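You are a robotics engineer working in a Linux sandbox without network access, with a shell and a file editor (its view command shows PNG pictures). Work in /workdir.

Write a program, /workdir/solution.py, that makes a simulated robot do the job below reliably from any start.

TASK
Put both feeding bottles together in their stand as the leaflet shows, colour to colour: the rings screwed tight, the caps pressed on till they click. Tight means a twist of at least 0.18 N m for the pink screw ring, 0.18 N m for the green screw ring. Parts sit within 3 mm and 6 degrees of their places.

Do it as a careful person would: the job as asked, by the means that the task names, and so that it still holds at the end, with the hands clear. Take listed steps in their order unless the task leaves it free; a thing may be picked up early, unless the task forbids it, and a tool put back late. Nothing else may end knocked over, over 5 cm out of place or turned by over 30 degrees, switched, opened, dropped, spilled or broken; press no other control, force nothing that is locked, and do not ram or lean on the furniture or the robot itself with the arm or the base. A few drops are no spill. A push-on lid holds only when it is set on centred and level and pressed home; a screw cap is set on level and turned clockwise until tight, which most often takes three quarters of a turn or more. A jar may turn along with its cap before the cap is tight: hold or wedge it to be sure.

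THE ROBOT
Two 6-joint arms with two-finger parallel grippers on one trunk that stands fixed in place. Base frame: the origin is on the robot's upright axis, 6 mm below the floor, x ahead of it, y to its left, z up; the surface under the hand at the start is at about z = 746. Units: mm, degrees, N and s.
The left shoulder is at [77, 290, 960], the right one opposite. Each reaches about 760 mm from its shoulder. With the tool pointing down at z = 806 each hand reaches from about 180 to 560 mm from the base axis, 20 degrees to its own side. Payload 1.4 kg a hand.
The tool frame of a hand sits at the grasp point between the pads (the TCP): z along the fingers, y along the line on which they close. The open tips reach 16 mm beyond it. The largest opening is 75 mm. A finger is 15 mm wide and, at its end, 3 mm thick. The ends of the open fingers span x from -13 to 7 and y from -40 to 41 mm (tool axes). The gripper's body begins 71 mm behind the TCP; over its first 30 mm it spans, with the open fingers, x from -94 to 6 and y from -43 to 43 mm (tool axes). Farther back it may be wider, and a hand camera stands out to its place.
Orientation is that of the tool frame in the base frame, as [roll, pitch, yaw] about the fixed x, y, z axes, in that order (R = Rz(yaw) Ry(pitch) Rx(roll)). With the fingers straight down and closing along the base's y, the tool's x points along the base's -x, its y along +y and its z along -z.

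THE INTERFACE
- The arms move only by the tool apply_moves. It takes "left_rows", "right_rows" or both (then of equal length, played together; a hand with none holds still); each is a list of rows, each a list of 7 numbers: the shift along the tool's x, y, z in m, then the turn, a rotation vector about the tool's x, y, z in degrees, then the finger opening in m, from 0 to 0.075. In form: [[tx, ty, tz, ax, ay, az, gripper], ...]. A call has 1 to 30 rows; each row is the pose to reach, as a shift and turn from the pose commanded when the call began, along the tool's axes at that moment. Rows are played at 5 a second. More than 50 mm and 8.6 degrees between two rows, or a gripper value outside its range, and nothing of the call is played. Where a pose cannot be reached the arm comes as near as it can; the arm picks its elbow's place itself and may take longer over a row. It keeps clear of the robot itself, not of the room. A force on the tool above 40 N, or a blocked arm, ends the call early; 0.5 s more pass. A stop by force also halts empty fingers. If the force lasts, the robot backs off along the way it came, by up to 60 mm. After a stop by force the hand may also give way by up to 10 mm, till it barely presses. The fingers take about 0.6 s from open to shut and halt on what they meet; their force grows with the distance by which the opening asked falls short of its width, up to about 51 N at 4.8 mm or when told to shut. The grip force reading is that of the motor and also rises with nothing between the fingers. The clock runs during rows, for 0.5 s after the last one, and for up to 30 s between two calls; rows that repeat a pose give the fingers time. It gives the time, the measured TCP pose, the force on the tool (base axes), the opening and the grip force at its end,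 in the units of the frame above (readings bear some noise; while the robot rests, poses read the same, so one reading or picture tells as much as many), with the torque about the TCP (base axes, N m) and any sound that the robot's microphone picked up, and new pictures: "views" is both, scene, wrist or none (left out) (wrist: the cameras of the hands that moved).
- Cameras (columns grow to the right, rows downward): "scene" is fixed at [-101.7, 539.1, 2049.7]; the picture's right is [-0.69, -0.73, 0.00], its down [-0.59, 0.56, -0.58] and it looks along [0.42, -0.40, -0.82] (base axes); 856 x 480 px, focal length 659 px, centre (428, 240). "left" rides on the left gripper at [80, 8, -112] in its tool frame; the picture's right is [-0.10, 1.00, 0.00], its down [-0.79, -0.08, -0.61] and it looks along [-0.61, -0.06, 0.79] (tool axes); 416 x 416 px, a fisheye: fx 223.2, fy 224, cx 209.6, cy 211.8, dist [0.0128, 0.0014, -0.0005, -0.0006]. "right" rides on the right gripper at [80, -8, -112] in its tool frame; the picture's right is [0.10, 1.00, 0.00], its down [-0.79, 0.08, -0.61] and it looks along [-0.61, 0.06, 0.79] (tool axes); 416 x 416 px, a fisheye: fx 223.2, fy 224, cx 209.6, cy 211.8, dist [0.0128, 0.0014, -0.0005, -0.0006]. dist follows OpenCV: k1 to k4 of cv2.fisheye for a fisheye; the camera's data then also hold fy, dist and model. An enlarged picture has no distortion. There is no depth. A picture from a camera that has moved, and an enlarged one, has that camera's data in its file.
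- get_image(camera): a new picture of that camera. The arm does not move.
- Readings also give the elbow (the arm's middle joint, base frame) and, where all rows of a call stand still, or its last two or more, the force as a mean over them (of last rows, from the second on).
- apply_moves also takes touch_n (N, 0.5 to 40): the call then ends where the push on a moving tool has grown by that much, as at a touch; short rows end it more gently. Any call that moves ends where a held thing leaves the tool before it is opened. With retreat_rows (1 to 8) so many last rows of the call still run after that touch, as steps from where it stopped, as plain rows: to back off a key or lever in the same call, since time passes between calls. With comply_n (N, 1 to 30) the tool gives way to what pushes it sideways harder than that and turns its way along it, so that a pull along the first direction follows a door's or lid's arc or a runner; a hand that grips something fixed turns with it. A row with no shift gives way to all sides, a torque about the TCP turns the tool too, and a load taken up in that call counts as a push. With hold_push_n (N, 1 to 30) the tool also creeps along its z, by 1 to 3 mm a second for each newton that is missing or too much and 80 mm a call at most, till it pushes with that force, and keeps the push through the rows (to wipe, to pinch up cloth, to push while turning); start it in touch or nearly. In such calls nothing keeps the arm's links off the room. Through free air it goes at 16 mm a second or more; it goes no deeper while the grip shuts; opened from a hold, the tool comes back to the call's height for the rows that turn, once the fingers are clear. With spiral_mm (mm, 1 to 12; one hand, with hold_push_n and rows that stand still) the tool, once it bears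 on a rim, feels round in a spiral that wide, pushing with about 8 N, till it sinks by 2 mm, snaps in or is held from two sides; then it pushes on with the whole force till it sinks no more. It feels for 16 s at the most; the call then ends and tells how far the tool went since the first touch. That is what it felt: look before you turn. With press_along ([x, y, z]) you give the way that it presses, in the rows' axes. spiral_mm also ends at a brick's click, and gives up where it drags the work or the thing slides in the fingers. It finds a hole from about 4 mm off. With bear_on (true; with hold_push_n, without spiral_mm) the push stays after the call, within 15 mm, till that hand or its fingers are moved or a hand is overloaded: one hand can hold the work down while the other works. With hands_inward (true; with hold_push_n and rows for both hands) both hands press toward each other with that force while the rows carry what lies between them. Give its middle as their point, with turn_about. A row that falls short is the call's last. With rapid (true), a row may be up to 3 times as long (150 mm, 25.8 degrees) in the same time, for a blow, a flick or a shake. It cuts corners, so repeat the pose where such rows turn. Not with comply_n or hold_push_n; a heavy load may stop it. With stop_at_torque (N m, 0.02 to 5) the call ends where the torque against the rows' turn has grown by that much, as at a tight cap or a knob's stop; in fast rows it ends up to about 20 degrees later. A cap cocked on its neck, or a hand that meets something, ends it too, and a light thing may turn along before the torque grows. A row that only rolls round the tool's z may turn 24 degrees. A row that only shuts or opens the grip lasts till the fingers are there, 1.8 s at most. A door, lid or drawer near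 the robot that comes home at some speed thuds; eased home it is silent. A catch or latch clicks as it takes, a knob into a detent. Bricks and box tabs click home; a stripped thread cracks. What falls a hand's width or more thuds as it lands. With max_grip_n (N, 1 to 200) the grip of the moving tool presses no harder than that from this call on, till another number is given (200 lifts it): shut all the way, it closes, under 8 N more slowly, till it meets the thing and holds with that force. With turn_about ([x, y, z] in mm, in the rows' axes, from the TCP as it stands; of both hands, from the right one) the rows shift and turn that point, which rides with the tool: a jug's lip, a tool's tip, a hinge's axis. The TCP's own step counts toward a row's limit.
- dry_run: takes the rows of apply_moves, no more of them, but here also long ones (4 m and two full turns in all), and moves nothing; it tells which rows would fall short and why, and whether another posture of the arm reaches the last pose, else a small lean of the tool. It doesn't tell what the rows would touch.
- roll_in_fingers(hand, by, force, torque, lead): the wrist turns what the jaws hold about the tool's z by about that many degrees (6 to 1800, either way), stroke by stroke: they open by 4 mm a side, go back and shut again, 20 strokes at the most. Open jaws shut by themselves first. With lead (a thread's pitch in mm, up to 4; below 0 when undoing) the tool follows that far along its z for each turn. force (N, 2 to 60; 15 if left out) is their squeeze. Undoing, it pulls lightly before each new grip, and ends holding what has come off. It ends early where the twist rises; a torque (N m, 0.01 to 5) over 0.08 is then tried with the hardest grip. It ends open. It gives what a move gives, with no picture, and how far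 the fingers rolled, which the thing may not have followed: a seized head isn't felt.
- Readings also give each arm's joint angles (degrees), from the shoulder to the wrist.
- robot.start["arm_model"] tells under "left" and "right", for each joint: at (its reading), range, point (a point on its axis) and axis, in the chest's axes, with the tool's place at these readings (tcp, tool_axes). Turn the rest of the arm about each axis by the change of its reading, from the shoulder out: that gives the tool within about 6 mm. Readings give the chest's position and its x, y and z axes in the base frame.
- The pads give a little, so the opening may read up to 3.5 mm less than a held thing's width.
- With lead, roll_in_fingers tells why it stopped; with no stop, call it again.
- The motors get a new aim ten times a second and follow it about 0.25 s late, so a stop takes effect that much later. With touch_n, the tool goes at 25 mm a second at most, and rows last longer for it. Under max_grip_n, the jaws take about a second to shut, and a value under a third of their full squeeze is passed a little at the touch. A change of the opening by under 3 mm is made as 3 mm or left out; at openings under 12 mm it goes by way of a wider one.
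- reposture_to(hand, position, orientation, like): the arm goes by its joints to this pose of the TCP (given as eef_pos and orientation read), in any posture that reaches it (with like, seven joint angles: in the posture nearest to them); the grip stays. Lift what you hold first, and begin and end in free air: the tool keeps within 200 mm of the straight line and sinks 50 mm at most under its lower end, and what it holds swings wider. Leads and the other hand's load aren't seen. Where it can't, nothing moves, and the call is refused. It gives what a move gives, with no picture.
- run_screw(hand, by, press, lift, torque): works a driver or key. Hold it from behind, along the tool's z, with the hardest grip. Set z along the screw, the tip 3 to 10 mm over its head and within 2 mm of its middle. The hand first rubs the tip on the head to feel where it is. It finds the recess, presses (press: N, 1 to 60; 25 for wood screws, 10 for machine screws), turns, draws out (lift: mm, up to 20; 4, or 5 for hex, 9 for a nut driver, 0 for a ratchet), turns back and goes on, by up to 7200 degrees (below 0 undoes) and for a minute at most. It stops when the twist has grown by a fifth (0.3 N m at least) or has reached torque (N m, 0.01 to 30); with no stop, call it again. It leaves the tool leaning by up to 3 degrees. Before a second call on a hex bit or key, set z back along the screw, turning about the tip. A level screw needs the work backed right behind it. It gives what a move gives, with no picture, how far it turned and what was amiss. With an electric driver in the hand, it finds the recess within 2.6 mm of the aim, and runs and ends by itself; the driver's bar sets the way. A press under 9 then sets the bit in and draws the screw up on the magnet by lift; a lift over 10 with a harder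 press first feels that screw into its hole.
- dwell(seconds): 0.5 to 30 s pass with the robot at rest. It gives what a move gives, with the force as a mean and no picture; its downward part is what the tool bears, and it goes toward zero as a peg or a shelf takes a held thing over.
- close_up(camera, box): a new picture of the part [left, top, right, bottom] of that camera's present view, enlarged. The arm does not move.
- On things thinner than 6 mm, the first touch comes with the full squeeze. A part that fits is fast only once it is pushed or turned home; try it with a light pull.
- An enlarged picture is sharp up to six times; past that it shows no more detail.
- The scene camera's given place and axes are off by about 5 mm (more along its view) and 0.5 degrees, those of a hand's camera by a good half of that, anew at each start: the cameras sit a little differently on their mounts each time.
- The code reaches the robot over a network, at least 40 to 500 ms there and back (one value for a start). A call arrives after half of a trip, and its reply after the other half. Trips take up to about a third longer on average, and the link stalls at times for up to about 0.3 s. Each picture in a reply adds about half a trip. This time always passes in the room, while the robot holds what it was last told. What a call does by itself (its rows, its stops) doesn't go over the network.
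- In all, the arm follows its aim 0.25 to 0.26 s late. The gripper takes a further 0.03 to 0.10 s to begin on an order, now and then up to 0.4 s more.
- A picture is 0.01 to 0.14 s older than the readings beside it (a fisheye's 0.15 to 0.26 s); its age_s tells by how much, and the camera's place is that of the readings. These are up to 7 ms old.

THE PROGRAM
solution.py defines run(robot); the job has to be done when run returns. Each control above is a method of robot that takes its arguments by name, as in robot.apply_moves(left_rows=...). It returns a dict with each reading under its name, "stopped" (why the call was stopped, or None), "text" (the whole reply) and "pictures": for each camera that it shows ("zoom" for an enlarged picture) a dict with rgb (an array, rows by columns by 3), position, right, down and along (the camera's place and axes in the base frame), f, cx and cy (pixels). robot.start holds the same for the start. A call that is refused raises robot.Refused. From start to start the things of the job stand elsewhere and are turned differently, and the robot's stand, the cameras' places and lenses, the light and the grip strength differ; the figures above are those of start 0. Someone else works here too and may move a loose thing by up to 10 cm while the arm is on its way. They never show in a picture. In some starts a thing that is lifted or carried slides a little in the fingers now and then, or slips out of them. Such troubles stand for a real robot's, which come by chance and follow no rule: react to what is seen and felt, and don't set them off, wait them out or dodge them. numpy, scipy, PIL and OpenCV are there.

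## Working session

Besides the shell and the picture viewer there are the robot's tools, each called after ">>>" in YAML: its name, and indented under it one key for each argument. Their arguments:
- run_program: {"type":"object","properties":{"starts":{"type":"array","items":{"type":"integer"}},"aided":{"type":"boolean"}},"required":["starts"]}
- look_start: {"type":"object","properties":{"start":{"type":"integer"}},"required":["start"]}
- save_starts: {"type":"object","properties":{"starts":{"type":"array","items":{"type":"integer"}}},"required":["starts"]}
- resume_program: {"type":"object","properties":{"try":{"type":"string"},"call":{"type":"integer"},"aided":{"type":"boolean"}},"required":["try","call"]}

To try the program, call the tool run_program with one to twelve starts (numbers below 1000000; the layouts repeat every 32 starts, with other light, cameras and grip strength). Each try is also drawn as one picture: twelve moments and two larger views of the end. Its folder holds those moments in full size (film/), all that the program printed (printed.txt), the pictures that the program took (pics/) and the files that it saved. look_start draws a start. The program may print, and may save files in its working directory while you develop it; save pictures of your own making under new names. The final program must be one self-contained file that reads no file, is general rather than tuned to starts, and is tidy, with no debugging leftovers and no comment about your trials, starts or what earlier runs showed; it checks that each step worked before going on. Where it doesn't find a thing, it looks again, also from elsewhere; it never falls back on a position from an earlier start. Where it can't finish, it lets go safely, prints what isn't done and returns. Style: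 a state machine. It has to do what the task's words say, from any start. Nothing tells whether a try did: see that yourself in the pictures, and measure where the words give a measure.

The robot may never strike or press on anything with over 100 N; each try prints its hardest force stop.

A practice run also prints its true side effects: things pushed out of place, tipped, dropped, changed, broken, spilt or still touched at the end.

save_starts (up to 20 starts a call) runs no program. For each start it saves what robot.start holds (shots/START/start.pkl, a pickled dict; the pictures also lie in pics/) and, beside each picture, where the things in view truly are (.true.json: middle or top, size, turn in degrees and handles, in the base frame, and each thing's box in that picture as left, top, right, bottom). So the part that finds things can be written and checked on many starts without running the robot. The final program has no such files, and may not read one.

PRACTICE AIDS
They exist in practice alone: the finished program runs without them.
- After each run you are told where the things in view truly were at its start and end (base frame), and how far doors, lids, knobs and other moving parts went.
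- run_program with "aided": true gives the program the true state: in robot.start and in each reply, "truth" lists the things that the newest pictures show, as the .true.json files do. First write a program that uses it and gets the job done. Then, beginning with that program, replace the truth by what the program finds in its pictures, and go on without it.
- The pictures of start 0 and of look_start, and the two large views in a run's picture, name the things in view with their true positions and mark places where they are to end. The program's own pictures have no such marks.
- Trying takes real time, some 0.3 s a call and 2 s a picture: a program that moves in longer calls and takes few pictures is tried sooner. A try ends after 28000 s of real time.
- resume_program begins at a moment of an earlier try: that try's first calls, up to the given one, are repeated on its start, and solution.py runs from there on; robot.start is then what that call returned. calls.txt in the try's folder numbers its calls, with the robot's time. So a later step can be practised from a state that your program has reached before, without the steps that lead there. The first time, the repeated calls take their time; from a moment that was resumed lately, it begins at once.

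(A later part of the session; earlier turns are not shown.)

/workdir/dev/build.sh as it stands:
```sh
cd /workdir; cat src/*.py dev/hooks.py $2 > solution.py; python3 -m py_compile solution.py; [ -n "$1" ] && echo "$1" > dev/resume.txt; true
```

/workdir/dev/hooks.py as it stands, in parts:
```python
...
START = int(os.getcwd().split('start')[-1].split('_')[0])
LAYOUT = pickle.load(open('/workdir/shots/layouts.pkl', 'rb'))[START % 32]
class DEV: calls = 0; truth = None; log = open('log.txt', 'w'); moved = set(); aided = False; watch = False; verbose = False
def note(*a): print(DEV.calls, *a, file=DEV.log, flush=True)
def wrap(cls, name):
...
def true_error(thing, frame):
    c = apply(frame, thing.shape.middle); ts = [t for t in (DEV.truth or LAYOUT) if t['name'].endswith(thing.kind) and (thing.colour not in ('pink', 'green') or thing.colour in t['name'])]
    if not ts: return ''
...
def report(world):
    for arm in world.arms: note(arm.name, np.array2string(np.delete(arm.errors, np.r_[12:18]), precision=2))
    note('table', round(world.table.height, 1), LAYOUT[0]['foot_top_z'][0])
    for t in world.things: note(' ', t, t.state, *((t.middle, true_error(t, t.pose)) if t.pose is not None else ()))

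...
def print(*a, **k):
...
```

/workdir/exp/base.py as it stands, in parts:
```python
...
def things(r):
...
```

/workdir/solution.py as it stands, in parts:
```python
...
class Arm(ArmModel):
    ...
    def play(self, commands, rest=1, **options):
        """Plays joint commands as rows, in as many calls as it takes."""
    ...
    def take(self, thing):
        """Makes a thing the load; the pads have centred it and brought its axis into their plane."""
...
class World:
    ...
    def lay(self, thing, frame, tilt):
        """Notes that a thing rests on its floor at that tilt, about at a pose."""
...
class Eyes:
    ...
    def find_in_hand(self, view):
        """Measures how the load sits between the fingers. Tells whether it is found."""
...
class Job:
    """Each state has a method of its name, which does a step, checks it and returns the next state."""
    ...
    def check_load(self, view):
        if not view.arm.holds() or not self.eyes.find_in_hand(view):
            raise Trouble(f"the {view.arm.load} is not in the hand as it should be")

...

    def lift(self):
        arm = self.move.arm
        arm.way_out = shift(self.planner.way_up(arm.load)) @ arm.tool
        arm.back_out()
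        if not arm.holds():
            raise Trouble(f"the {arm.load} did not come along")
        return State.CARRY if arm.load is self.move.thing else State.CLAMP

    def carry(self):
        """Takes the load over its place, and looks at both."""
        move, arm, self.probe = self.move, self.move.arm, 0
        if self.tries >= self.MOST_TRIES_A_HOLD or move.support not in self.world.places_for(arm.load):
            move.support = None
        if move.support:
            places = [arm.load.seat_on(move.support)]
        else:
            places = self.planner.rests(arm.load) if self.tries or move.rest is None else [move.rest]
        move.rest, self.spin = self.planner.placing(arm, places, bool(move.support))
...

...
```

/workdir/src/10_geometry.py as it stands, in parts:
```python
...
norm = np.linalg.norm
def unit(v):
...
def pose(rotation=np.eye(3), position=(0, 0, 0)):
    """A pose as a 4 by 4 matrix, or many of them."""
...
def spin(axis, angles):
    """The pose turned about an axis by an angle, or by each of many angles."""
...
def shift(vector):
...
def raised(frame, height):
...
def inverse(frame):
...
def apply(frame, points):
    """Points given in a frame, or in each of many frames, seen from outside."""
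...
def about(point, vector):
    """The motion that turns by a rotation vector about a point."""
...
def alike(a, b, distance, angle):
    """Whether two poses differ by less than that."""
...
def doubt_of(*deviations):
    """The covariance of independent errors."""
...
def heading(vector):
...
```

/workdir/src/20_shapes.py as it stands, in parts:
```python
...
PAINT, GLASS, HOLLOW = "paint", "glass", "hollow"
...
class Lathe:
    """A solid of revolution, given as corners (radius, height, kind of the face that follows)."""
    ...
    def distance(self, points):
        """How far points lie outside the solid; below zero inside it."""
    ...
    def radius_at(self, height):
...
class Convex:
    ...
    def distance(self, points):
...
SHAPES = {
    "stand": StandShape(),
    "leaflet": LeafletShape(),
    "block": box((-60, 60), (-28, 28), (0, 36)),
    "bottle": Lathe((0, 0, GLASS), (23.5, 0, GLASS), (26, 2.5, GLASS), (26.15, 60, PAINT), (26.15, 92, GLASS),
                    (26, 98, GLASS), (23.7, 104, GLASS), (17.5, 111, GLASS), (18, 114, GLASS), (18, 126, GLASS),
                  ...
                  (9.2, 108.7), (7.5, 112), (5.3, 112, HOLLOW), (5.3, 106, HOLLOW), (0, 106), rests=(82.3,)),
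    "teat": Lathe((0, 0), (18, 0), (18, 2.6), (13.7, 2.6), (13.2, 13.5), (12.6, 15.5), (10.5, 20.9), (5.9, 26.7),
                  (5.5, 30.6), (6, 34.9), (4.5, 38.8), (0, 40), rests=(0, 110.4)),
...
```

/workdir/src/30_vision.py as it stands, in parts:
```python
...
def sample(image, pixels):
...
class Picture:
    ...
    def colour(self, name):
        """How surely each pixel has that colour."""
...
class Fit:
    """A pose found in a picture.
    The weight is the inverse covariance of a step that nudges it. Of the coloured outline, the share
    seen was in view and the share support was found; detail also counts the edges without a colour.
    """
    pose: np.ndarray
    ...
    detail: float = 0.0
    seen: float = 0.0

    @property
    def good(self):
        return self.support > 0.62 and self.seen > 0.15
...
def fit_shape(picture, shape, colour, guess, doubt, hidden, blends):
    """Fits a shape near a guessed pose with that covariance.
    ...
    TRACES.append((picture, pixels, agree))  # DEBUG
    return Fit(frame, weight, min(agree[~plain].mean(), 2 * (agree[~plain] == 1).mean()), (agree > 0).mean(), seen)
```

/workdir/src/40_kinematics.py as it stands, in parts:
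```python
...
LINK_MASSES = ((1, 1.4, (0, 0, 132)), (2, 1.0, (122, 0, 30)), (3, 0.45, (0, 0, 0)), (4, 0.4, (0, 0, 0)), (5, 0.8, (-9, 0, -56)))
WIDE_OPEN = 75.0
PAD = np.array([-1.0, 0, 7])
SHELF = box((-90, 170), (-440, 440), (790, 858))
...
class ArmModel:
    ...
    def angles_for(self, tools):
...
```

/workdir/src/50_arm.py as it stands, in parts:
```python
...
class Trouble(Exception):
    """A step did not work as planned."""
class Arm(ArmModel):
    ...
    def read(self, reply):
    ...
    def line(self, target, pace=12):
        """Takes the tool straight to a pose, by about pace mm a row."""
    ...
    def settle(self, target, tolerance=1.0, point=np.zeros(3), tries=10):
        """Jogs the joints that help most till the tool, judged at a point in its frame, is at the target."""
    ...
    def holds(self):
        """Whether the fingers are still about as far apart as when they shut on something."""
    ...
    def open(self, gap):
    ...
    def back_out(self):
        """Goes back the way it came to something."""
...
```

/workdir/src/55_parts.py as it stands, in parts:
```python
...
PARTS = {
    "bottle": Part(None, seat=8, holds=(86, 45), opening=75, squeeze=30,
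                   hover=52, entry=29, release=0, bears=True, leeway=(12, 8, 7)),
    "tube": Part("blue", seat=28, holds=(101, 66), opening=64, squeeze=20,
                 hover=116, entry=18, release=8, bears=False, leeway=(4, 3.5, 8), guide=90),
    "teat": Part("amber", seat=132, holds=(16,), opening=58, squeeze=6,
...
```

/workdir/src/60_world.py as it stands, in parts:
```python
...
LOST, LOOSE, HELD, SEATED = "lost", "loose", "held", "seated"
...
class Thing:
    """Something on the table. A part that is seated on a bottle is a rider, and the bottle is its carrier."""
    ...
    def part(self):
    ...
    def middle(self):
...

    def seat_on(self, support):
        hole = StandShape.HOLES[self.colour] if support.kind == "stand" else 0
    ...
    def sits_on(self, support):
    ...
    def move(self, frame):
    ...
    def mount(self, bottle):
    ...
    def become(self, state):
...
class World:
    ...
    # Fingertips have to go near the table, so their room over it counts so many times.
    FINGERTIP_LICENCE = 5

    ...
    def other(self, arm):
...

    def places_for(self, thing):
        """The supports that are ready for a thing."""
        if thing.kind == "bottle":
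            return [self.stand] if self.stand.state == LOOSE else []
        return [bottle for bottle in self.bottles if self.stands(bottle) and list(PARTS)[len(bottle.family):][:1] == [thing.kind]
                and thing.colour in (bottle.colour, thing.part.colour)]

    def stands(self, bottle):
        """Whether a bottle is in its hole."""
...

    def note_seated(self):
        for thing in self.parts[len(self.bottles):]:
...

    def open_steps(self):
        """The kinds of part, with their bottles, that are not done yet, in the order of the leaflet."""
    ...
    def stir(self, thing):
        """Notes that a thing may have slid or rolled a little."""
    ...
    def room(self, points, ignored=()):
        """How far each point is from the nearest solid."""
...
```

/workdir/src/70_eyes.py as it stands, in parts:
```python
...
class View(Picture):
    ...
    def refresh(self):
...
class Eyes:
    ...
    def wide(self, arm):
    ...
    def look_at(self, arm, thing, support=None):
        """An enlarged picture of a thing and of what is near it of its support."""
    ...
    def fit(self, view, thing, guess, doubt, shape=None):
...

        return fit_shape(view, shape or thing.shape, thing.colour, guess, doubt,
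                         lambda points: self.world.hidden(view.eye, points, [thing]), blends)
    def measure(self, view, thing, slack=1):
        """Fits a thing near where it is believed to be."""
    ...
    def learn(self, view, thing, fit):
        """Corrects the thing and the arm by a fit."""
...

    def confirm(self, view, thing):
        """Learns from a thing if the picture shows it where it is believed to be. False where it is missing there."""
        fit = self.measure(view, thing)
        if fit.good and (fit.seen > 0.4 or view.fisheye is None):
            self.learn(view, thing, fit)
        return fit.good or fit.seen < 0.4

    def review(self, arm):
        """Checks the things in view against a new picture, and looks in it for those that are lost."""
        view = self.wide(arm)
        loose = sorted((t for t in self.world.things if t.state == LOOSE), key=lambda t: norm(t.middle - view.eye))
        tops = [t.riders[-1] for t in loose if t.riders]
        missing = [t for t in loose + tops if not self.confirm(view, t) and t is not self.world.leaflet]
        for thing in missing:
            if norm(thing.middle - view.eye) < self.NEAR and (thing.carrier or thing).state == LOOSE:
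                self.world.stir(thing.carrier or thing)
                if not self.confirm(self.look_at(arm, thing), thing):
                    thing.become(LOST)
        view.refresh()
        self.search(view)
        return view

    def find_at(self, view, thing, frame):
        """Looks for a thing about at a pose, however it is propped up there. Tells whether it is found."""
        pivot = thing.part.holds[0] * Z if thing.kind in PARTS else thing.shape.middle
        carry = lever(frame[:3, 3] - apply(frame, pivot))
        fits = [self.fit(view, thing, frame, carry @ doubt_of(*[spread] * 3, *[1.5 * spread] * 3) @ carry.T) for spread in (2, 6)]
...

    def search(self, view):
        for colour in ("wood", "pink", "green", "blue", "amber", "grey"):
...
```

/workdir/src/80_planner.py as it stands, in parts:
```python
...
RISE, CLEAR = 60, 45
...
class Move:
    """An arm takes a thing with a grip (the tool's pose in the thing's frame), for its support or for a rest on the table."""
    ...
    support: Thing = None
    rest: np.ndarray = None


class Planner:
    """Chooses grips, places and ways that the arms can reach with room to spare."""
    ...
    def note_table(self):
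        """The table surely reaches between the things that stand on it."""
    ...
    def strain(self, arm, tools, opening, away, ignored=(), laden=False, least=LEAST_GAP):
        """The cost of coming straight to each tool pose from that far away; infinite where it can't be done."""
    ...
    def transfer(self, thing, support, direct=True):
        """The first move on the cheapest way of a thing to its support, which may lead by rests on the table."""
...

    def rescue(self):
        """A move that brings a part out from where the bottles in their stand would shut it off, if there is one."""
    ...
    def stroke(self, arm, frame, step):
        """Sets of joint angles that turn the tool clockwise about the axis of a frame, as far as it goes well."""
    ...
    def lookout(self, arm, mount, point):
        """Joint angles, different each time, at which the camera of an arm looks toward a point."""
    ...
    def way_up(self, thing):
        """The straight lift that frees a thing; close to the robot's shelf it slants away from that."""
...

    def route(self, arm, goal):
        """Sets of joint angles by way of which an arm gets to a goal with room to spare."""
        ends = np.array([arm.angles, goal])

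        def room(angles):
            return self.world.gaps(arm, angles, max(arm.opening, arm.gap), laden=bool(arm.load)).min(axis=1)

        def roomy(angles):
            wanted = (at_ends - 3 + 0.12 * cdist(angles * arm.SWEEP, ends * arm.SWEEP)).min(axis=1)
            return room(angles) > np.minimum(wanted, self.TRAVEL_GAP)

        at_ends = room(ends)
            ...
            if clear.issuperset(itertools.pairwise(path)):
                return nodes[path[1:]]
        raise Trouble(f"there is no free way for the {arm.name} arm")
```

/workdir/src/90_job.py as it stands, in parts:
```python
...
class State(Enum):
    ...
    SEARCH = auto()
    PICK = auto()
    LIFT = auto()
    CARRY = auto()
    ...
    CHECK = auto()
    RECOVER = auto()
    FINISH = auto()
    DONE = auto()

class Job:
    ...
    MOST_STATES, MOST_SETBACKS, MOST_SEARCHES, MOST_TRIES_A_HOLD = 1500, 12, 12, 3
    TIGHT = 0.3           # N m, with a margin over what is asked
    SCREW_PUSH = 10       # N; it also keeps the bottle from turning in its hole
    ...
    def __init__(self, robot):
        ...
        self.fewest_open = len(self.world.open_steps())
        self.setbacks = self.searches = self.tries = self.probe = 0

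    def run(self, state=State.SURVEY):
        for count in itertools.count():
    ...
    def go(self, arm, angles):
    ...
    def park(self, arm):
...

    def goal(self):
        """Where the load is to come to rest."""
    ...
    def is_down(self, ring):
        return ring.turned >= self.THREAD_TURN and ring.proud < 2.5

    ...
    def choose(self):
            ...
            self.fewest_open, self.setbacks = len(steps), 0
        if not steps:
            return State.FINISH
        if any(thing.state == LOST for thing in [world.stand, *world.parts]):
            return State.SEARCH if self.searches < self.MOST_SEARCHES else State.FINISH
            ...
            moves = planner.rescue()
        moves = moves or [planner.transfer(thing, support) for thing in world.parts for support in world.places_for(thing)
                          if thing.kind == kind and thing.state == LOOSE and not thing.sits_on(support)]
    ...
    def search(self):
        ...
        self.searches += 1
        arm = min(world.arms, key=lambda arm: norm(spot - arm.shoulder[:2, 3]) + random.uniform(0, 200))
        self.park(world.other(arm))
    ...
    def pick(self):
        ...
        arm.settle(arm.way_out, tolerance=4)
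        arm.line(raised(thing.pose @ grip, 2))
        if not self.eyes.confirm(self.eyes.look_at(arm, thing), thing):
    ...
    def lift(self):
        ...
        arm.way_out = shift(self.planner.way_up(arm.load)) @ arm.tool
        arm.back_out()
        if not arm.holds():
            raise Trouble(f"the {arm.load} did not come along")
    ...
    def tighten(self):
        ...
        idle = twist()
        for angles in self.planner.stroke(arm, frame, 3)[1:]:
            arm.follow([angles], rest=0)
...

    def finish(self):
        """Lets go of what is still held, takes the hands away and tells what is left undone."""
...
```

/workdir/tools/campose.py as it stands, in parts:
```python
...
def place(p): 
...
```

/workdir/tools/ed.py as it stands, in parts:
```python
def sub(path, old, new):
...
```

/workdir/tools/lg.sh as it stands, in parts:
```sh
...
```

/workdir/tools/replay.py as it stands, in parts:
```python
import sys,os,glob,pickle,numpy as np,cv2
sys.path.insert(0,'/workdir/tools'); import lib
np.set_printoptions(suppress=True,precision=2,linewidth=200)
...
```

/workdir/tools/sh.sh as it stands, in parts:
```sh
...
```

```bash
cd /workdir && cat tools/ed.py && python3 - <<'E'
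import sys; sys.path.insert(0,'tools'); from ed import *
sub(20,'''    "teat": Lathe((0, 0), (18, 0)''','''    "tube's head": Lathe((0, 98), (18, 98), (18, 104), (9.5, 104), (9.2, 108.7), (7.5, 112),
                         (5.3, 112, HOLLOW), (5.3, 106, HOLLOW), (0, 106), rests=()),
    "teat": Lathe((0, 0), (18, 0)''')
sub(30,'''    seen was in view and the share support was found; detail also counts the edges without a colour.
''','''    seen was in view and the share support was found; detail also counts the edges without a colour,
    and filled is the share that has the right colour just inside it.
''')
sub(30,'''    seen: float = 0.0

''','''    seen: float = 0.0
    filled: float = 0.0

''')
sub(30,'''    return Fit(frame, weight, min(agree[~plain].mean(), 2 * (agree[~plain] == 1).mean()), (agree > 0).mean(), seen)''',
'''    inside = pixels - max(2, 1.5 * scale) * normals
    filled = sum(sample(picture.colour(name), inside[edges.colours == name]).sum() for name in set(edges.colours[~plain]))
    support = min(agree[~plain].mean(), 2 * (agree[~plain] == 1).mean())
    return Fit(frame, weight, support, (agree > 0).mean(), seen, filled / (~plain).sum())''')
sub(70,'''        return fit_shape(view, shape or thing.shape, thing.colour, guess, doubt,''',
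'''        if thing.kind == "tube" and self.world.in_a_bottle(apply(guess, 70 * Z)):
            shape = SHAPES["tube's head"]
        return fit_shape(view, shape or thing.shape, thing.colour, guess, doubt,''')
sub(60,'''    def note_seated(self):''','''    def in_a_bottle(self, point):
        return any(bottle.state != LOST and bottle.shape.distance(apply(inverse(bottle.pose), point)) < 0 for bottle in self.bottles)

    def note_seated(self):''')
E
cat > tools/neg.py <<'E'
import sys; sys.path.insert(0,'/workdir/tools'); from replay import *
rng=np.random.default_rng(0); pos=[]; neg=[]
for run in sys.argv[1:]:
    for c in cases(run):
        if c['why'][0]!='measure' or 'dist' in c['shot']: continue
        key=f"{run.replace('_start','s')}:{c['n']}:{name(c)}"
        def both(c,g):
            f=refit(c,g)
            if not f.good:
                f2=refit(dict(c,doubt=c['doubt']+S.doubt_of(3.5,3.5,2,2,2,2)),g); f=max(f,f2,key=lambda f:f.merit)
            return f
        if c['fit'][1]<.75:
            f=both(c,c['guess']); pos.append((key,f.support,f.filled,f.seen))
        if rng.random()<.5 and name(c)!='stand':
            d=rng.uniform(8,40); a=rng.uniform(0,6.3); f=both(c,S.shift([d*np.cos(a),d*np.sin(a),0])@c['guess'])
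            e=S.norm(S.apply(f.pose,W.things[c['i']].shape.middle)-S.apply(c['fit'][0],W.things[c['i']].shape.middle))
            neg.append((key,f.support,f.filled,f.seen,d,e))
for p in pos: print(p[0],np.array(p[1:]))
N=np.array([n[1:] for n in neg]); print(len(N),'refound',(N[:,4]<3).sum(),'low seen',(N[:,2]<.4).sum())
for n in neg:
    if n[5]>3 and n[1]>.3 and n[2]>.8 or (n[5]>3 and n[1]>.62): print(' neg',n[0],np.array(n[1:]))
print('>.3',((N[:,4]>3)&(N[:,0]>.3)).sum())
E
export OMP_NUM_THREADS=1 OPENBLAS_NUM_THREADS=1; (python3 tools/neg.py 030_start3 030_start5 > /tmp/a & python3 tools/neg.py 030_start8 030_start10 >/tmp/b; wait); cat /tmp/a /tmp/b
```

```text
def sub(path, old, new):
    path=full(path); s=open(path).read(); assert s.count(old)==1, (path, s.count(old), old[:60]); open(path,'w').write(s.replace(old,new))
def between(path, a, b, new):
    path=full(path); s=open(path).read(); i=s.index(a); j=s.index(b,i+1) if b else len(s); open(path,'w').write(s[:i]+new+s[j:])
def full(p):
    import glob
    return glob.glob('/workdir/src/%d_*.py'%p)[0] if isinstance(p,int) else p
030s3:217:tube [0.72 0.41 1.  ]
030s3:247:tube [0.72 0.4  1.  ]
030s3:279:tube [0.67 0.43 1.  ]
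030s3:302:tube [0.7  0.42 1.  ]
030s3:330:tube [0.7  0.37 1.  ]
030s5:274:ring [0.47 1.   1.  ]
030s5:286:ring [0.75 1.   1.  ]
35 refound 14 low seen 3
 neg 030s3:128:bottle [ 0.45  0.91  1.   35.44 13.05]
 neg 030s3:296:teat [ 0.34  0.97  1.   27.94 17.62]
>.3 3
030s8:337:stand [0.62 0.79 0.68]
030s8:380:stand [0.72 1.   0.29]
030s8:393:ring [0.73 0.92 1.  ]
030s10:146:teat [0. 0. 1.]
030s10:382:ring [0.96 0.98 0.84]
030s10:386:bottle [0.68 0.8  0.77]
030s10:387:teat [0.4  0.49 0.61]
58 refound 20 low seen 5
 neg 030s10:386:bottle [ 0.62  0.48  0.11 24.83 28.26]
>.3 7
```

```bash
cd /workdir && python3 - <<'E'
import sys; sys.path.insert(0,'tools'); from ed import *
between(70,'    def confirm(self','    def find_at(self','''    def confirm(self, view, thing):
        """Learns from a thing if the picture shows it where it is believed to be. False where it is missing there."""
        fit, close = self.measure(view, thing), view.fisheye is None
        if close and not fit.good:
            self.world.stir(thing.carrier or thing)
            fit = max(fit, self.measure(view, thing, slack=2), key=lambda one: one.merit)
        if fit.good and (close or fit.seen > 0.4):
            self.learn(view, thing, fit)
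        steady = thing.carrier or thing is self.world.stand
        return fit.good or fit.seen < 0.4 or (close and fit.support > 0.35 and bool(steady or fit.filled > 0.9))

    def review(self, arm):
        """Checks the things in view against a new picture, and looks in it for those that are lost."""
        view = self.wide(arm)
        loose = sorted((t for t in self.world.things if t.state == LOOSE), key=lambda t: norm(t.middle - view.eye))
        tops = [t.riders[-1] for t in loose if t.riders]
        missing = [t for t in loose + tops if not self.confirm(view, t) and t is not self.world.leaflet]
        for thing in missing:
            near = norm(thing.middle - view.eye) < self.NEAR
            if near and (thing.carrier or thing).state == LOOSE and not self.confirm(self.look_at(arm, thing), thing):
                thing.become(LOST)
        view.refresh()
        self.search(view)
        return view

''')
between(60,'    def places_for(self','    def stands(self','''    def places_for(self, thing):
        """The supports that are ready for a thing."""
        if thing.kind == "bottle":
            return [self.stand] if self.stand.state == LOOSE else []
        return [bottle for bottle in self.bottles if self.stands(bottle) and thing.comes_next_on(bottle)]

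''')
between(60,'    def note_seated(self','    def open_steps','''    def note_seated(self):
        for thing, bottle in itertools.product(self.parts, self.bottles):
            if thing.state == bottle.state == LOOSE and thing.comes_next_on(bottle) and thing.sits_on(bottle):
                thing.mount(bottle)

''')
sub(60,'''    def seat_on(self, support):''','''    def comes_next_on(self, bottle):
        return list(PARTS)[len(bottle.family):][:1] == [self.kind] and self.colour in (bottle.colour, self.part.colour)

    def seat_on(self, support):''')
between(80,'    def route(self','        ends = np.array([arm.angles, goal])','''    def route(self, arm, goal):
        """Sets of joint angles by way of which an arm gets to a goal with room to spare."""
        for share in (1, 0.8, 0.6, 0.4):
            path = self._path(arm, goal, share * self.TRAVEL_GAP)
            if path is not None:
                return path
        raise Trouble(f"there is no free way for the {arm.name} arm")

    def _path(self, arm, goal, gap):
        """The shortest way by random postures that keeps a gap from everything, or None."""
''')
sub(80,'np.minimum(wanted, self.TRAVEL_GAP)','np.minimum(wanted, gap)')
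sub(80,'''                return nodes[path[1:]]
        raise Trouble(f"there is no free way for the {arm.name} arm")''','''                return nodes[path[1:]]
        return None''')
sub(80,'''    rest: np.ndarray = None
''','''    rest: np.ndarray = None
    drag: np.ndarray = None  # how the hand is drawn over a thing that it only rolls
''')
sub(80,'''    def rescue(self):''','''    def rolling(self, thing, arm):
        """The move that lays the flat of the shut fingers on a lying thing and rolls it toward the arm."""
        height = thing.part.holds[0]
        top = apply(thing.pose, height * Z) + thing.shape.radius_at(height) * Z
        tilts, rolls, swings, overhangs = np.array(list(itertools.product((62, 66, 70), (90, -90), range(-30, 31, 5), range(14, 48, 3)))).T
        frames = shift(top) @ spin(Z, heading(top - arm.shoulder[:3, 3]) + swings)
        touches = np.c_[-overhangs / 2, np.sign(rolls) * (5 - overhangs / 4), FINGER_LENGTH - overhangs]
        tools = frames @ spin(Y, 180 - tilts) @ spin(Z, rolls) @ shift(-touches)
        drags = -2 * (overhangs[:, None] - 7) * frames[:, :3, 0]
        costs = sum(self.strain(arm, tools, 0, away, [thing, *self.world.arms]) for away in (RISE * Z, drags))
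        costs += 600 / (overhangs - 7) + abs(tilts - 70) + self.daring * self.random.random(len(costs))
        best = np.argmin(costs)
        return Move(costs[best], arm, thing, inverse(thing.pose) @ tools[best], drag=drags[best])

    def rescue(self):''')
sub(40,'''WIDE_OPEN = 75.0
''','''WIDE_OPEN, FINGER_LENGTH = 75.0, 16
''')
sub(90,'''    PICK = auto()
''','''    ROLL = auto()
    PICK = auto()
''')
sub(90,'''    RECOVER = auto()
''','''    RECOVER = auto()
    INSPECT = auto()
''')
sub(90,'TIGHT = 0.3 ','TIGHT = 0.4 ')
sub(90,'self.planner.stroke(arm, frame, 3)[1:]','self.planner.stroke(arm, frame, 2)[1:]')
sub(90,'''        self.setbacks = self.searches = self.tries = self.probe = 0
''','''        self.setbacks = self.searches = self.tries = self.probe = 0
        self.inspected = False
''')
sub(90,'''        return ring.turned >= self.THREAD_TURN and ring.proud < 2.5''','''        return ring.turned >= self.THREAD_TURN * (1 if ring.proud < 2.5 else 2)''')
sub(90,'''        if not steps:
            return State.FINISH
''','''        if not steps:
            return State.FINISH if self.inspected else State.INSPECT
''')
between(90,'        moves = moves or [planner.transfer','    def search(self','''        wanted = [(thing, support) for thing in world.parts for support in world.places_for(thing)
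                  if thing.kind == kind and thing.state == LOOSE and not thing.sits_on(support)]
        moves = moves or [planner.transfer(thing, support) for thing, support in wanted]
        if all(move.cost == np.inf for move in moves):
            moves = [planner.rolling(thing, arm) for thing, _ in wanted for arm in world.arms if abs(thing.pose[2, 2]) < 0.5]
        if all(move.cost == np.inf for move in moves):
            raise Trouble(f"no way was found to handle a {kind}")
        self.move, self.inspected = min(moves, key=lambda move: move.cost), False
        return State.PICK if self.move.drag is None else State.ROLL

''')
between(90,'        arm = min(world.arms, key=lambda arm: norm(spot','        arm.line(raised(thing.pose @ grip, 2))','''        self.look_toward(spot)
        return State.CHOOSE

    def roll(self):
        """Rolls a thing that lies too far away to be taken nearer, under the flat of the fingers."""
        arm, thing, grip = self.move.arm, self.move.thing, self.move.grip
        if self.go_over(opening=0):
            arm.line(thing.pose @ grip, pace=6)
            arm.way_out = shift(self.move.drag) @ arm.way_out
            arm.line(shift(self.move.drag) @ thing.pose @ grip, pace=4)
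            arm.gap = WIDE_OPEN
            arm.back_out()
            thing.become(LOST)
        return State.CHOOSE

    def pick(self):
        """Takes hold of a thing."""
        arm, thing, grip = self.move.arm, self.move.thing, self.move.grip
        self.tries = 0
        self.body.sounds.clear()
        if not self.go_over(thing.part.opening):
            return State.CHOOSE
''')
sub(90,'''            arm.gap = WIDE_OPEN
            arm.back_out()
''','''            arm.back_out()
''')
sub(90,'''    def goal(self):''','''    def go_over(self, opening):
        """Goes over the thing of the move. Tells whether it is still where the move was planned for."""
        arm, thing, grip = self.move.arm, self.move.thing, self.move.grip
        planned, arm.gap = thing.pose @ grip, opening
        self.park(self.world.other(arm))
        self.go(arm, arm.angles_for(shift(self.planner.way_up(thing)) @ planned))
        self.world.stir(thing.carrier or thing)
        self.eyes.review(arm)
        if LOST in (thing.state, (thing.carrier or thing).state) or not alike(planned, thing.pose @ grip, 12, 8):
            return False
        arm.way_out = shift(self.planner.way_up(thing)) @ thing.pose @ grip
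        arm.settle(arm.way_out, tolerance=4)
        return True

    def look_toward(self, spot):
        """Looks at a spot on the table from a new place."""
        arm = min(self.world.arms, key=lambda arm: norm(spot - arm.shoulder[:2, 3]) + self.planner.random.uniform(0, 200))
        self.park(self.world.other(arm))
        self.go(arm, self.planner.lookout(arm, self.eyes.lenses[arm].mount, np.r_[spot, self.world.table.height]))
        self.eyes.review(arm)

    def goal(self):''')
sub(90,'''    def finish(self):''','''    def inspect(self):
        """Looks at the finished bottles once more."""
        self.inspected = True
        self.look_toward(self.world.stand.middle[:2])
        return State.CHOOSE

    def finish(self):''')
s=open('dev/hooks.py').read()
s=s.replace("LAYOUT = pickle.load(open('/workdir/shots/layouts.pkl', 'rb'))[START % 32]\n","").replace("(DEV.truth or LAYOUT)","(DEV.truth or [])").replace(", LAYOUT[0]['foot_top_z'][0]","")
open('dev/hooks.py','w').write(s)
E
cat > dev/x_roll.py <<'E'
@wrap(Job, 'choose')
def _(old, self):
    w, p = self.world, self.planner; p.note_table()
    if any(t.state == LOST for t in [w.stand, *w.parts]): return State.SEARCH if self.searches < 6 else State.DONE
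    self.searches = 0
    b = Thing('bottle', 'pink', w.bottles[0].seat_on(w.stand))
    for t in w.parts[2:4]:
        c = p.transfer(t, b).cost; print('tube', t.middle, round(heading(t.pose[:3, 2])), c)
        if c == np.inf and DEV.calls < 110:
            self.move = min((p.rolling(t, a) for a in w.arms), key=lambda m: m.cost); print('roll', self.move.cost, self.move.drag, self.move.arm.angles_for(t.pose @ self.move.grip))
            return State.ROLL if self.move.cost < np.inf else State.DONE
    return State.DONE
@wrap(Arm, 'line')
def _(old, self, *a, **k):
    old(self, *a, **k)
    if DEV.state == State.ROLL: DEV.job.eyes.wide(self)
E
bash dev/build.sh '' dev/x_roll.py; cat > /tmp/t.py <<'E'
import sys; sys.path.insert(0,'/workdir/tools'); from plan0 import *
for n in (0,2):
    w=make(n); p=Planner(w)
    for t in w.parts[2:4]:
        for a in w.arms:
            m=p.rolling(t,a); print(n,t.middle,a.name,m.cost,m.drag,a.angles_for(t.pose@m.grip))
E
OMP_NUM_THREADS=1 python3 /tmp/t.py
```

```text
0 [459. 196. 758.] left 29.354174713733855 [-79. -13.  -0.] [ -34.   47.   41. -142.   37.  -66.]
0 [459. 196. 758.] right 26.13896445447029 [-67. -44.  -0.] [  55.   67.   -1. -134.  -20.   81.]
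0 [796. 297. 758.] left 68.72329731695764 [-25.  -7.  -0.] [-12.  94. -63. -98.  26. -79.]
0 [796. 297. 758.] right inf [-14.  -2.  -0.] [  41.   95.  -76.  -76.  -29. -108.]
2 [464. 324. 756.] left 33.658108459229695 [-64.  37.  -0.] [  16.   45.   55. -152.  -40.   64.]
2 [464. 324. 756.] right 27.76282042400524 [-42. -68.  -0.] [  61.   86.  -44. -112.   -2.   88.]
2 [740. 268. 756.] left 25.714738320133986 [-76.  26.  -0.] [   7.   79.  -28. -119.  -25.   80.]
2 [740. 268. 756.] right inf [-14.  -3.  -0.] [  46.   95.  -76.  -76.  -29. -108.]
```

>>> run_program:
  starts: [0,2]
  aided: true

```text
start 0: the program ran to its end; ended at 122 s after 70 calls; force stops 0; side effects: none; picture: runs/031_start0/film.png
truly, at the start (base frame, mm): beech bottle stand middle [494.0, -19.0, 764.0], turned -14.0 degrees; pink feeding bottle middle [630.0, -409.0, 809.0], turned -101.0 degrees; blue vent tube middle [459.0, 196.0, 758.0], turned -9.0 degrees; amber teat middle [435.0, -333.0, 766.0], turned 52.0 degrees; green feeding bottle middle [482.0, 308.0, 809.0], turned -80.0 degrees; blue vent tube middle [796.0, 297.0, 758.0], turned -18.0 degrees; amber teat middle [640.0, -29.0, 766.0], turned -127.0 degrees; pink screw ring middle [617.0, 103.0, 757.0], turned -167.0 degrees; pink teat cap middle [339.0, -196.0, 771.0], turned -123.0 degrees; green screw ring middle [324.0, -398.0, 757.0], turned 0.0 degrees; green teat cap middle [490.0, -210.0, 771.0], turned 109.0 degrees; white draining block middle [620.0, 244.0, 764.0], turned -98.0 degrees
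truly, at the end (base frame, mm): beech bottle stand middle [494.0, -19.0, 764.0], turned -14.0 degrees; pink feeding bottle middle [630.0, -409.0, 809.0], turned -101.0 degrees; blue vent tube middle [459.0, 196.0, 758.0], turned -9.0 degrees; amber teat middle [435.0, -333.0, 766.0], turned 52.0 degrees; green feeding bottle middle [482.0, 308.0, 809.0], turned -80.0 degrees; blue vent tube middle [739.0, 292.0, 758.0], turned 170.0 degrees; amber teat middle [640.0, -29.0, 766.0], turned -127.0 degrees; pink screw ring middle [617.0, 103.0, 757.0], turned -167.0 degrees; pink teat cap middle [339.0, -196.0, 771.0], turned -123.0 degrees; green screw ring middle [324.0, -398.0, 757.0], turned 0.0 degrees; green teat cap middle [490.0, -210.0, 771.0], turned 109.0 degrees; white draining block middle [620.0, 244.0, 764.0], turned -98.0 degrees
32 tube [794.7 297.9 756.2] -107 inf
32 roll 61.66765099234408 [-29.8 -11.7  -0. ] [-12.2  95.5 -65.8 -95.6  31.3 -77. ]
46 tube [770.  296.7 758.4] -83 inf
46 roll 78.07726902373648 [-18.6  -7.2  -0. ] [ -13.2   90.1  -54.4 -101.4   32.   -76.7]
58 tube [761.  294.8 758.4] -84 inf
58 roll 104.31432848263047 [-12.6  -6.1  -0. ] [-14.7  90.3 -55.3 -98.8  37.7 -73.4]
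70 tube [738.4 293.3 758.3] -93 inf
70 roll inf [-11.6   7.9  -0. ] [   0.7   67.9  -14.  -110.4  -30.4 -108.2]

start 2: the program ran to its end; ended at 79 s after 44 calls; force stops 0; side effects: none; picture: runs/031_start2/film.png
truly, at the start (base frame, mm): beech bottle stand middle [533.0, 84.0, 762.0], turned 7.0 degrees; pink feeding bottle middle [290.0, -87.0, 807.0], turned -93.0 degrees; blue vent tube middle [464.0, 324.0, 756.0], turned -56.0 degrees; amber teat middle [563.0, -138.0, 764.0], turned -97.0 degrees; green feeding bottle middle [627.0, -66.0, 807.0], turned 18.0 degrees; blue vent tube middle [740.0, 268.0, 757.0], turned -157.0 degrees; amber teat middle [467.0, 217.0, 764.0], turned -91.0 degrees; pink screw ring middle [381.0, -30.0, 756.0], turned 95.0 degrees; pink teat cap middle [478.0, -96.0, 769.0], turned 175.0 degrees; green screw ring middle [324.0, -386.0, 756.0], turned 86.0 degrees; green teat cap middle [492.0, -274.0, 769.0], turned 73.0 degrees
truly, at the end (base frame, mm): beech bottle stand middle [533.0, 84.0, 762.0], turned 7.0 degrees; pink feeding bottle middle [290.0, -87.0, 807.0], turned -93.0 degrees; blue vent tube middle [464.0, 324.0, 756.0], turned -56.0 degrees; amber teat middle [563.0, -138.0, 764.0], turned -97.0 degrees; green feeding bottle middle [627.0, -66.0, 807.0], turned 18.0 degrees; blue vent tube middle [668.0, 274.0, 756.0], turned -9.0 degrees; amber teat middle [467.0, 217.0, 764.0], turned -91.0 degrees; pink screw ring middle [381.0, -30.0, 756.0], turned 95.0 degrees; pink teat cap middle [478.0, -96.0, 769.0], turned 175.0 degrees; green screw ring middle [324.0, -386.0, 756.0], turned 86.0 degrees; green teat cap middle [492.0, -274.0, 769.0], turned 73.0 degrees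; white draining block middle [610.0, 223.0, 762.0], turned -102.0 degrees
32 tube [738.4 266.9 756.1] 116 inf
32 roll 27.33923590941181 [-75.5  26.6  -0. ] [   6.5   79.3  -32.6 -109.8  -23.5   79. ]
44 tube [667.5 273.  757.1] 69 27.460594507015188
44 tube [462.5 324.1 757.5] -148 4.328997634773564
```

```bash
cd /workdir; bash tools/lg.sh 031_start0 32 70 'settle' | cut -c1-150 | grep -v "^70 [a-z]* \(loose\|\[\)" | head -50; ls runs/031_start0/v | grep jpg | tail -24 | tr '\n' ' '; bash tools/sh.sh 031_start0 0.6 35 38 40 42 66 68
```

```text
32 CHOOSE
32 PRINT tube [794.7 297.9 756.2] -107 inf
32 PRINT roll 61.66765099234408 [-29.8 -11.7 -0. ] [-12.2 95.5 -65.8 -95.6 31.3 -77. ]
32 ROLL
38 line [-4.6 5.4 -0.4 0.7 -1.3 1.2] F [-3.2 1.1 8.1] 0.0
40 line [-0.2 2.3 1.7 0. -0.4 0.8] F [16.9 -2.5 -7.3] 0.0
42 line [1.8 0.3 3.8 -0.2 -0.9 0.3] F [14.3 -3.3 -5.6] 0.0
43 LOST blue tube
43 CHOOSE
43 SEARCH
46 saw l blue tube 0.99 1.00 s1 [770. 296.7 758.4] err [-1. 1.7 0.4] tilt 82/82
46 CHOOSE
46 PRINT tube [770. 296.7 758.4] -83 inf
46 PRINT roll 78.07726902373648 [-18.6 -7.2 -0. ] [-13.2 90.1 -54.4 -101.4 32. -76.7]
46 ROLL
50 line [1.8 1.3 4.2 -0.1 -0.7 0. ] F [-15.7 3.2 6.6] 0.0
52 line [1.5 1.6 4.6 0. -1.2 0.7] F [15.4 -2.9 -7.6] 0.0
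54 line [2.4 -0.2 1.8 -0.1 -0.8 0.1] F [14.4 -2.7 -4.7] 0.0
55 LOST blue tube
55 CHOOSE
55 SEARCH
58 saw l blue tube 0.96 1.00 s0 [761. 294.8 758.4] err [-4. 0.8 0.4] tilt 82/82
58 CHOOSE
58 PRINT tube [761. 294.8 758.4] -84 inf
58 PRINT roll 104.31432848263047 [-12.6 -6.1 -0. ] [-14.7 90.3 -55.3 -98.8 37.7 -73.4]
58 ROLL
62 line [1.8 2.1 4.9 -0.1 -0.9 0.1] F [-6.3 3.1 3.3] 0.0
64 line [1.5 1.7 5.1 -0. -1.4 0.4] F [15.1 -4.2 -5.8] 0.0
66 line [1.2 0.5 3.7 -0.2 -0.7 0.2] F [14.8 -3.7 -5. ] 0.0
67 LOST blue tube
67 CHOOSE
67 SEARCH
70 saw l blue tube 1.00 0.63 s0 [738.4 293.3 758.3] err [-0.6 1.3 0.3] tilt 82/82
70 CHOOSE
70 PRINT tube [738.4 293.3 758.3] -93 inf
70 PRINT roll inf [-11.6 7.9 -0. ] [0.7 67.9 -14. -110.4 -30.4 -108.2]
70 table 746.1
70 wood stand loose [493.2 -19.8 764.1] err [-0.8 -0.8 0.1] tilt 0/0
70 grey block loose [618.7 244.4 764.1] err [-1.3 0.4 0.1] tilt 0/0
70 pink bottle loose [630.6 -409.4 809.1] err [0.6 -0.4 0.1] tilt 0/0
70 green bottle loose [480.5 308.4 809.2] err [-1.5 0.4 0.2] tilt 0/0
70 blue tube loose [738.4 293.3 758.3] err [-0.6 1.3 0.3] tilt 82/82
70 blue tube loose [457.5 195. 758.7] err [-1.5 -1. 0.7] tilt 82/82
70 amber teat loose [434.9 -333.4 766.1] err [-0.1 -0.4 0.1] tilt 0/0
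70 amber teat loose [639.1 -28.9 766.1] err [-0.9 0.1 0.1] tilt 0/0
70 pink ring loose [616.5 102.3 758. ] err [-0.5 -0.7 1. ] tilt 0/0
70 green ring loose [324.9 -399.5 757.9] err [0.9 -1.5 0.9] tilt 0/0
70 pink cap loose [338.4 -197.3 771.2] err [-0.6 -1.3 0.2] tilt 0/0
70 green cap loose [489.9 -211.3 771. ] err [-0.1 -1.3 -0. ] tilt 0/0
70 cpu 8.451157812
0020.jpg 0022.jpg 0025.jpg 0027.jpg 0029.jpg 0031.jpg 0035.jpg 0039.jpg 0041.jpg 0043.jpg 0045.jpg 0046.jpg 0048.jpg 0051.jpg 0053.jpg 0055.jpg 0057.jpg 0058.jpg 0060.jpg 0063.jpg 0065.jpg 0067.jpg 0069.jpg 0070.jpg Traceback (most recent call last):
  File "/workdir/tools/mont.py", line 12, in <module>
    mont(sys.argv[1],sys.argv[4:],int(sys.argv[2]),float(sys.argv[3]))
    ~~~~^^^^^^^^^^^^^^^^^^^^^^^^^^^^^^^^^^^^^^^^^^^^^^^^^^^^^^^^^^^^^^
  File "/workdir/tools/mont.py", line 4, in mont
    ims=[Image.open(f).convert('RGB') for f in files]
         ~~~~~~~~~~^^^
    fp = builtins.open(filename, "rb")
FileNotFoundError: [Errno 2] No such file or directory: '0038.jpg'
```

View /workdir/runs/031_start0/film.png

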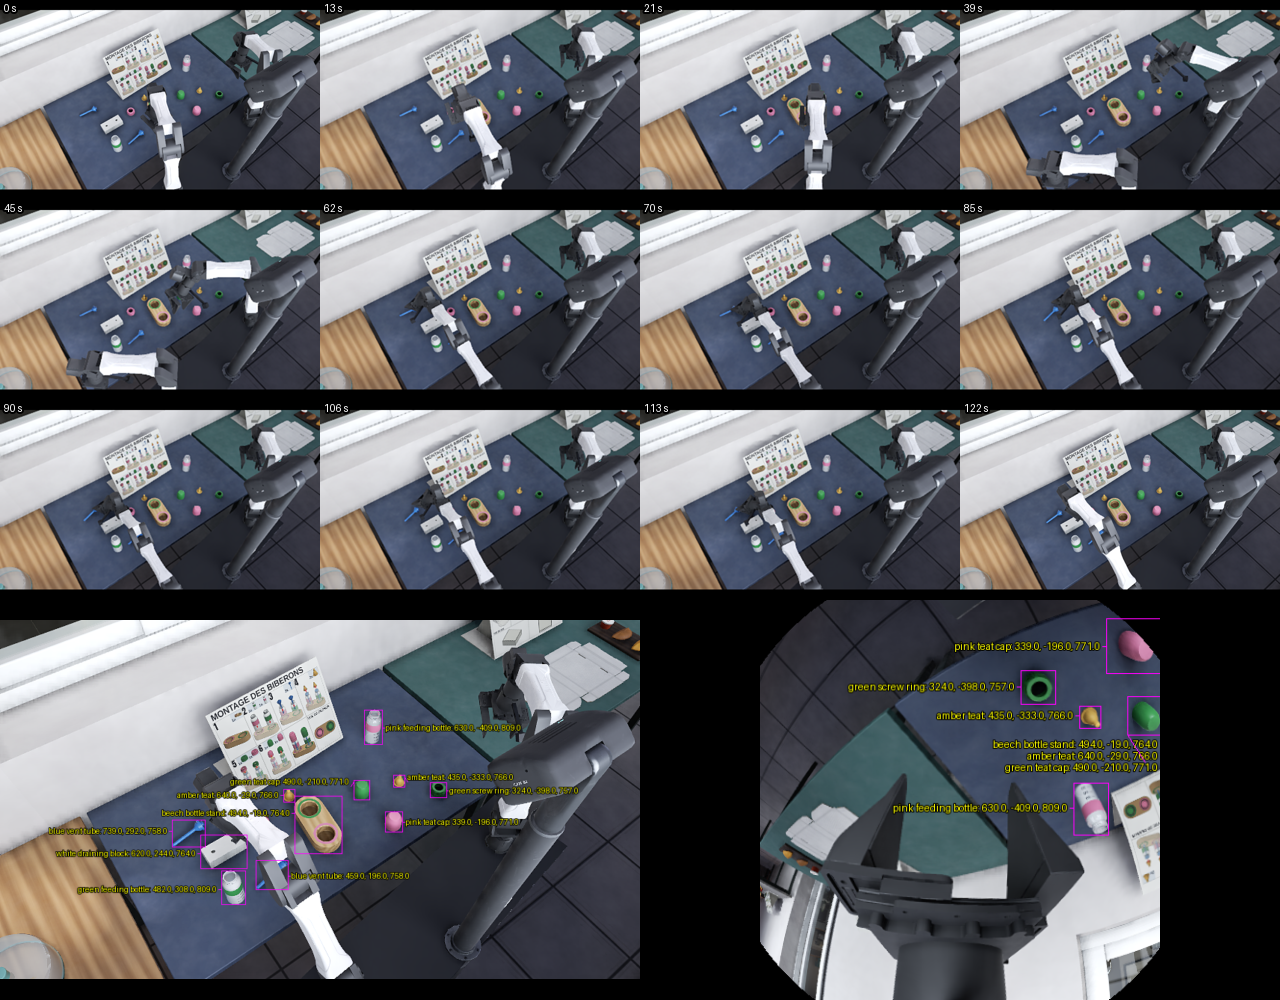

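```bash
cd /workdir && cat > tools/rollmap.py <<'E'
import sys; sys.path.insert(0,'/workdir/tools'); from plan0 import *
n=int(sys.argv[1]); w=make(n); p=Planner(w); p.note_table()
for b in w.bottles: b.move(b.seat_on(w.stand))
t=max(w.parts[2:4],key=lambda t:t.middle[0]); o=[x for x in w.parts[2:4] if x is not t][0]; o.move(o.seat_on(w.bottles[1])); o.mount(w.bottles[1])
P=t.pose; apex=apply(P,-30*Z); s=1 if apply(about(apex,5*Z)@P,100*Z)[0]<apply(P,100*Z)[0] else -1
for a in range(0,100,12):
    t.move(about(apex,s*a*Z)@P); m=p.transfer(t,w.bottles[0]); r=p.rolling(t,w.arms[0])
    print(n,a,t.middle,round(heading(t.pose[:3,2])),'take %.0f h%.0f'%(m.cost,apply(m.grip,PAD)[2]),'roll %.0f %.0f'%(r.cost,norm(r.drag)),'room %.0f'%w.room(apply(t.pose,t.shape.skin),[t]).min(),flush=True)
E
export OMP_NUM_THREADS=1 OPENBLAS_NUM_THREADS=1; (python3 tools/rollmap.py 0 >/tmp/a & python3 tools/rollmap.py 2 > /tmp/b; wait); cat /tmp/a /tmp/b
```

```text
0 0 [796. 297. 758.] -108 take inf h101 roll 69 26 room 116
0 12 [780. 304. 758.] -120 take inf h101 roll inf 14 room 90
0 24 [765. 315. 758.] -132 take inf h101 roll 104 14 room 67
0 36 [753. 328. 758.] -144 take 24 h101 roll 45 44 room 48
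0 48 [744. 343. 758.] -156 take 12 h101 roll 32 68 room 32
0 60 [739. 360. 758.] -168 take 8 h101 roll 28 80 room 41
0 72 [737. 378. 758.] -180 take 7 h101 roll 28 80 room 67
0 84 [739. 396. 758.] 168 take 8 h101 roll 27 80 room 94
0 96 [744. 413. 758.] 156 take 10 h101 roll 26 80 room 110
2 0 [740. 268. 756.] 115 take inf h101 roll 26 80 room 169
2 12 [725. 259. 756.] 127 take 11 h101 roll 25 80 room 163
2 24 [712. 247. 756.] 139 take 7 h101 roll 25 80 room 146
2 36 [701. 232. 756.] 151 take 6 h101 roll 26 80 room 119
2 48 [694. 216. 756.] 163 take 6 h101 roll 27 80 room 92
2 60 [691. 198. 756.] 175 take 6 h101 roll 29 80 room 67
2 72 [691. 180. 756.] -173 take 11 h101 roll 32 68 room 46
2 84 [695. 163. 756.] -161 take 18 h66 roll 37 74 room 32
2 96 [703. 147. 756.] -149 take inf h101 roll 45 50 room 29
```

```bash
cd /workdir && python3 - <<'E'
import sys; sys.path.insert(0,'tools'); from ed import *
between(80,'    def rolling(self','    def rescue(self','''    def rolling(self, thing, arm):
        """The move that lays the flat of the shut fingers on a lying thing and rolls its head toward the arm."""
        def on_flat(across, back):
            return np.c_[across, sides * (5 - back / 4), FINGERTIP - back]

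        def is_flat(across, back):
            return (-back < across) & (across < 2) & (back > 6)

        height, axis, count = thing.part.holds[0], thing.pose[:3, 2] * [1, 1, 0], 3000
        top = apply(thing.pose, height * Z) + thing.shape.radius_at(height) * Z
        outward = top - arm.shoulder[:3, 3]
        way = unit(-np.cross(axis, Z) * np.sign(np.cross(axis, Z) @ outward) - 0.45 * axis)
        tilts, swings, across, back, lengths = self.random.uniform((62, -35, -45, 6, 6), (72, 35, 2, 45, 35), (count, 5)).T
        sides = self.random.choice((1, -1), count)
        frames = shift(top) @ spin(Z, heading(outward) + swings) @ spin(Y, 180 - tilts) @ spin(Z, 90 * sides)
        slides = lengths[:, None] * (way @ frames[:, :3, :3])
        first, last = (across, back), (across - slides[:, 0], back + slides[:, 2])
        tools = frames @ shift(-on_flat(*first))
        drags = (frames @ shift(-on_flat(*last)) - tools)[:, :3, 3] + np.outer(lengths, way)
        tools, drags, lengths = (values[is_flat(*first) & is_flat(*last)] for values in (tools, drags, lengths))
        costs = 600 / lengths + sum(self.strain(arm, tools, 0, away, [thing, *self.world.arms]) for away in (RISE * Z, drags))
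        best = np.argmin(costs)
        return Move(costs[best], arm, thing, inverse(thing.pose) @ tools[best], drag=drags[best])

''')
sub(40,'FINGER_LENGTH','FINGERTIP')
E
export OMP_NUM_THREADS=1 OPENBLAS_NUM_THREADS=1; sed -i 's/range(0,100,12)/range(0,50,10)/' tools/rollmap.py; (python3 tools/rollmap.py 0 >/tmp/a & python3 tools/rollmap.py 2 > /tmp/b; wait); cat /tmp/a /tmp/b; bash dev/build.sh '' dev/x_roll.py
```

```text
0 0 [796. 297. 758.] -108 take inf h101 roll 40 42 room 116
0 10 [782. 303. 758.] -118 take inf h101 roll 59 25 room 94
0 20 [770. 311. 758.] -128 take inf h101 roll 70 28 room 75
0 30 [759. 321. 758.] -138 take inf h101 roll 41 40 room 57
0 40 [750. 333. 758.] -148 take 19 h101 roll 39 44 room 42
2 0 [740. 268. 756.] 115 take inf h101 roll 22 68 room 169
2 10 [727. 261. 756.] 125 take 12 h101 roll 23 65 room 164
2 20 [716. 251. 756.] 135 take 7 h101 roll 24 69 room 154
2 30 [706. 240. 756.] 145 take 6 h101 roll 23 68 room 133
2 40 [699. 227. 756.] 155 take 6 h101 roll 23 68 room 110
```

```bash
cd /workdir && python3 - <<'E'
import sys; sys.path.insert(0,'tools'); from ed import *
sub(90,'''        if not view.arm.holds() or not self.eyes.find_in_hand(view):
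''','''        """Measures how the load is held. It has to be seen before it goes into its place."""
        if not view.arm.holds() or (not self.eyes.find_in_hand(view) and self.move.support):
''')
between(90,'    def lift(self','    def carry(self','''    def lift(self):
        arm, thing, load = self.move.arm, self.move.thing, self.move.arm.load
        before, arm.way_out = load.pose, shift(self.planner.way_up(load)) @ arm.tool
        arm.back_out()
        if not arm.holds():
            raise Trouble(f"the {load} did not come along")
        if load is thing:
            return State.CARRY
        view = self.eyes.look_at(arm, load, self.world.stand)
        if self.eyes.find_in_hand(view) or not self.eyes.fit(view, load, before, doubt_of(2, 2, 2, 2, 2, 2)).good:
            return State.CLAMP
        arm.take(thing)
        self.world.lay(load, before, 0)
        self.move.support, thing.turned = load, 0.0
        raise Trouble(f"the {thing} came off its bottle")

''')
E
cat > dev/x_drop.py <<'E'
Job.MOST_SETBACKS = 6
DEV.rng = np.random.default_rng(START); DEV.drop = None; DEV.drops = 0
@wrap(Job, 'pick')
def _(old, self):
    r = old(self); DEV.drop = None
    if r == State.LIFT and DEV.drops < 3 and DEV.rng.random() < .22: DEV.drop = DEV.rng.choice(['lift', 'go', 'go', 'go'])
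    return r
@wrap(Arm, 'follow')
def _(old, self, path, *a, **k):
    if self.load and len(path) > 3 and (DEV.drop, DEV.state) in (('lift', State.LIFT), ('go', State.CARRY), ('go', State.CLAMP)):
        DEV.drop = None; DEV.drops += 1; n = DEV.rng.integers(1, len(path) - 1); old(self, path[:n], rest=0)
        self.gap = min(self.opening + 14, 75); old(self, path[n:n + 1]); self.gap = 0; self.play([self.command] * 3)
        raise Trouble(f"DROP {self.load} {n}/{len(path)} {self.load.middle}")
    old(self, path, *a, **k)
@wrap(Job, 'choose')
def _(old, self): return State.FINISH if DEV.calls > 760 else old(self)
E
bash dev/build.sh '' dev/x_drop.py; python3 -m pyflakes solution.py 2>/dev/null | grep -v "redefinition" | head
```

```text
(no output)
```

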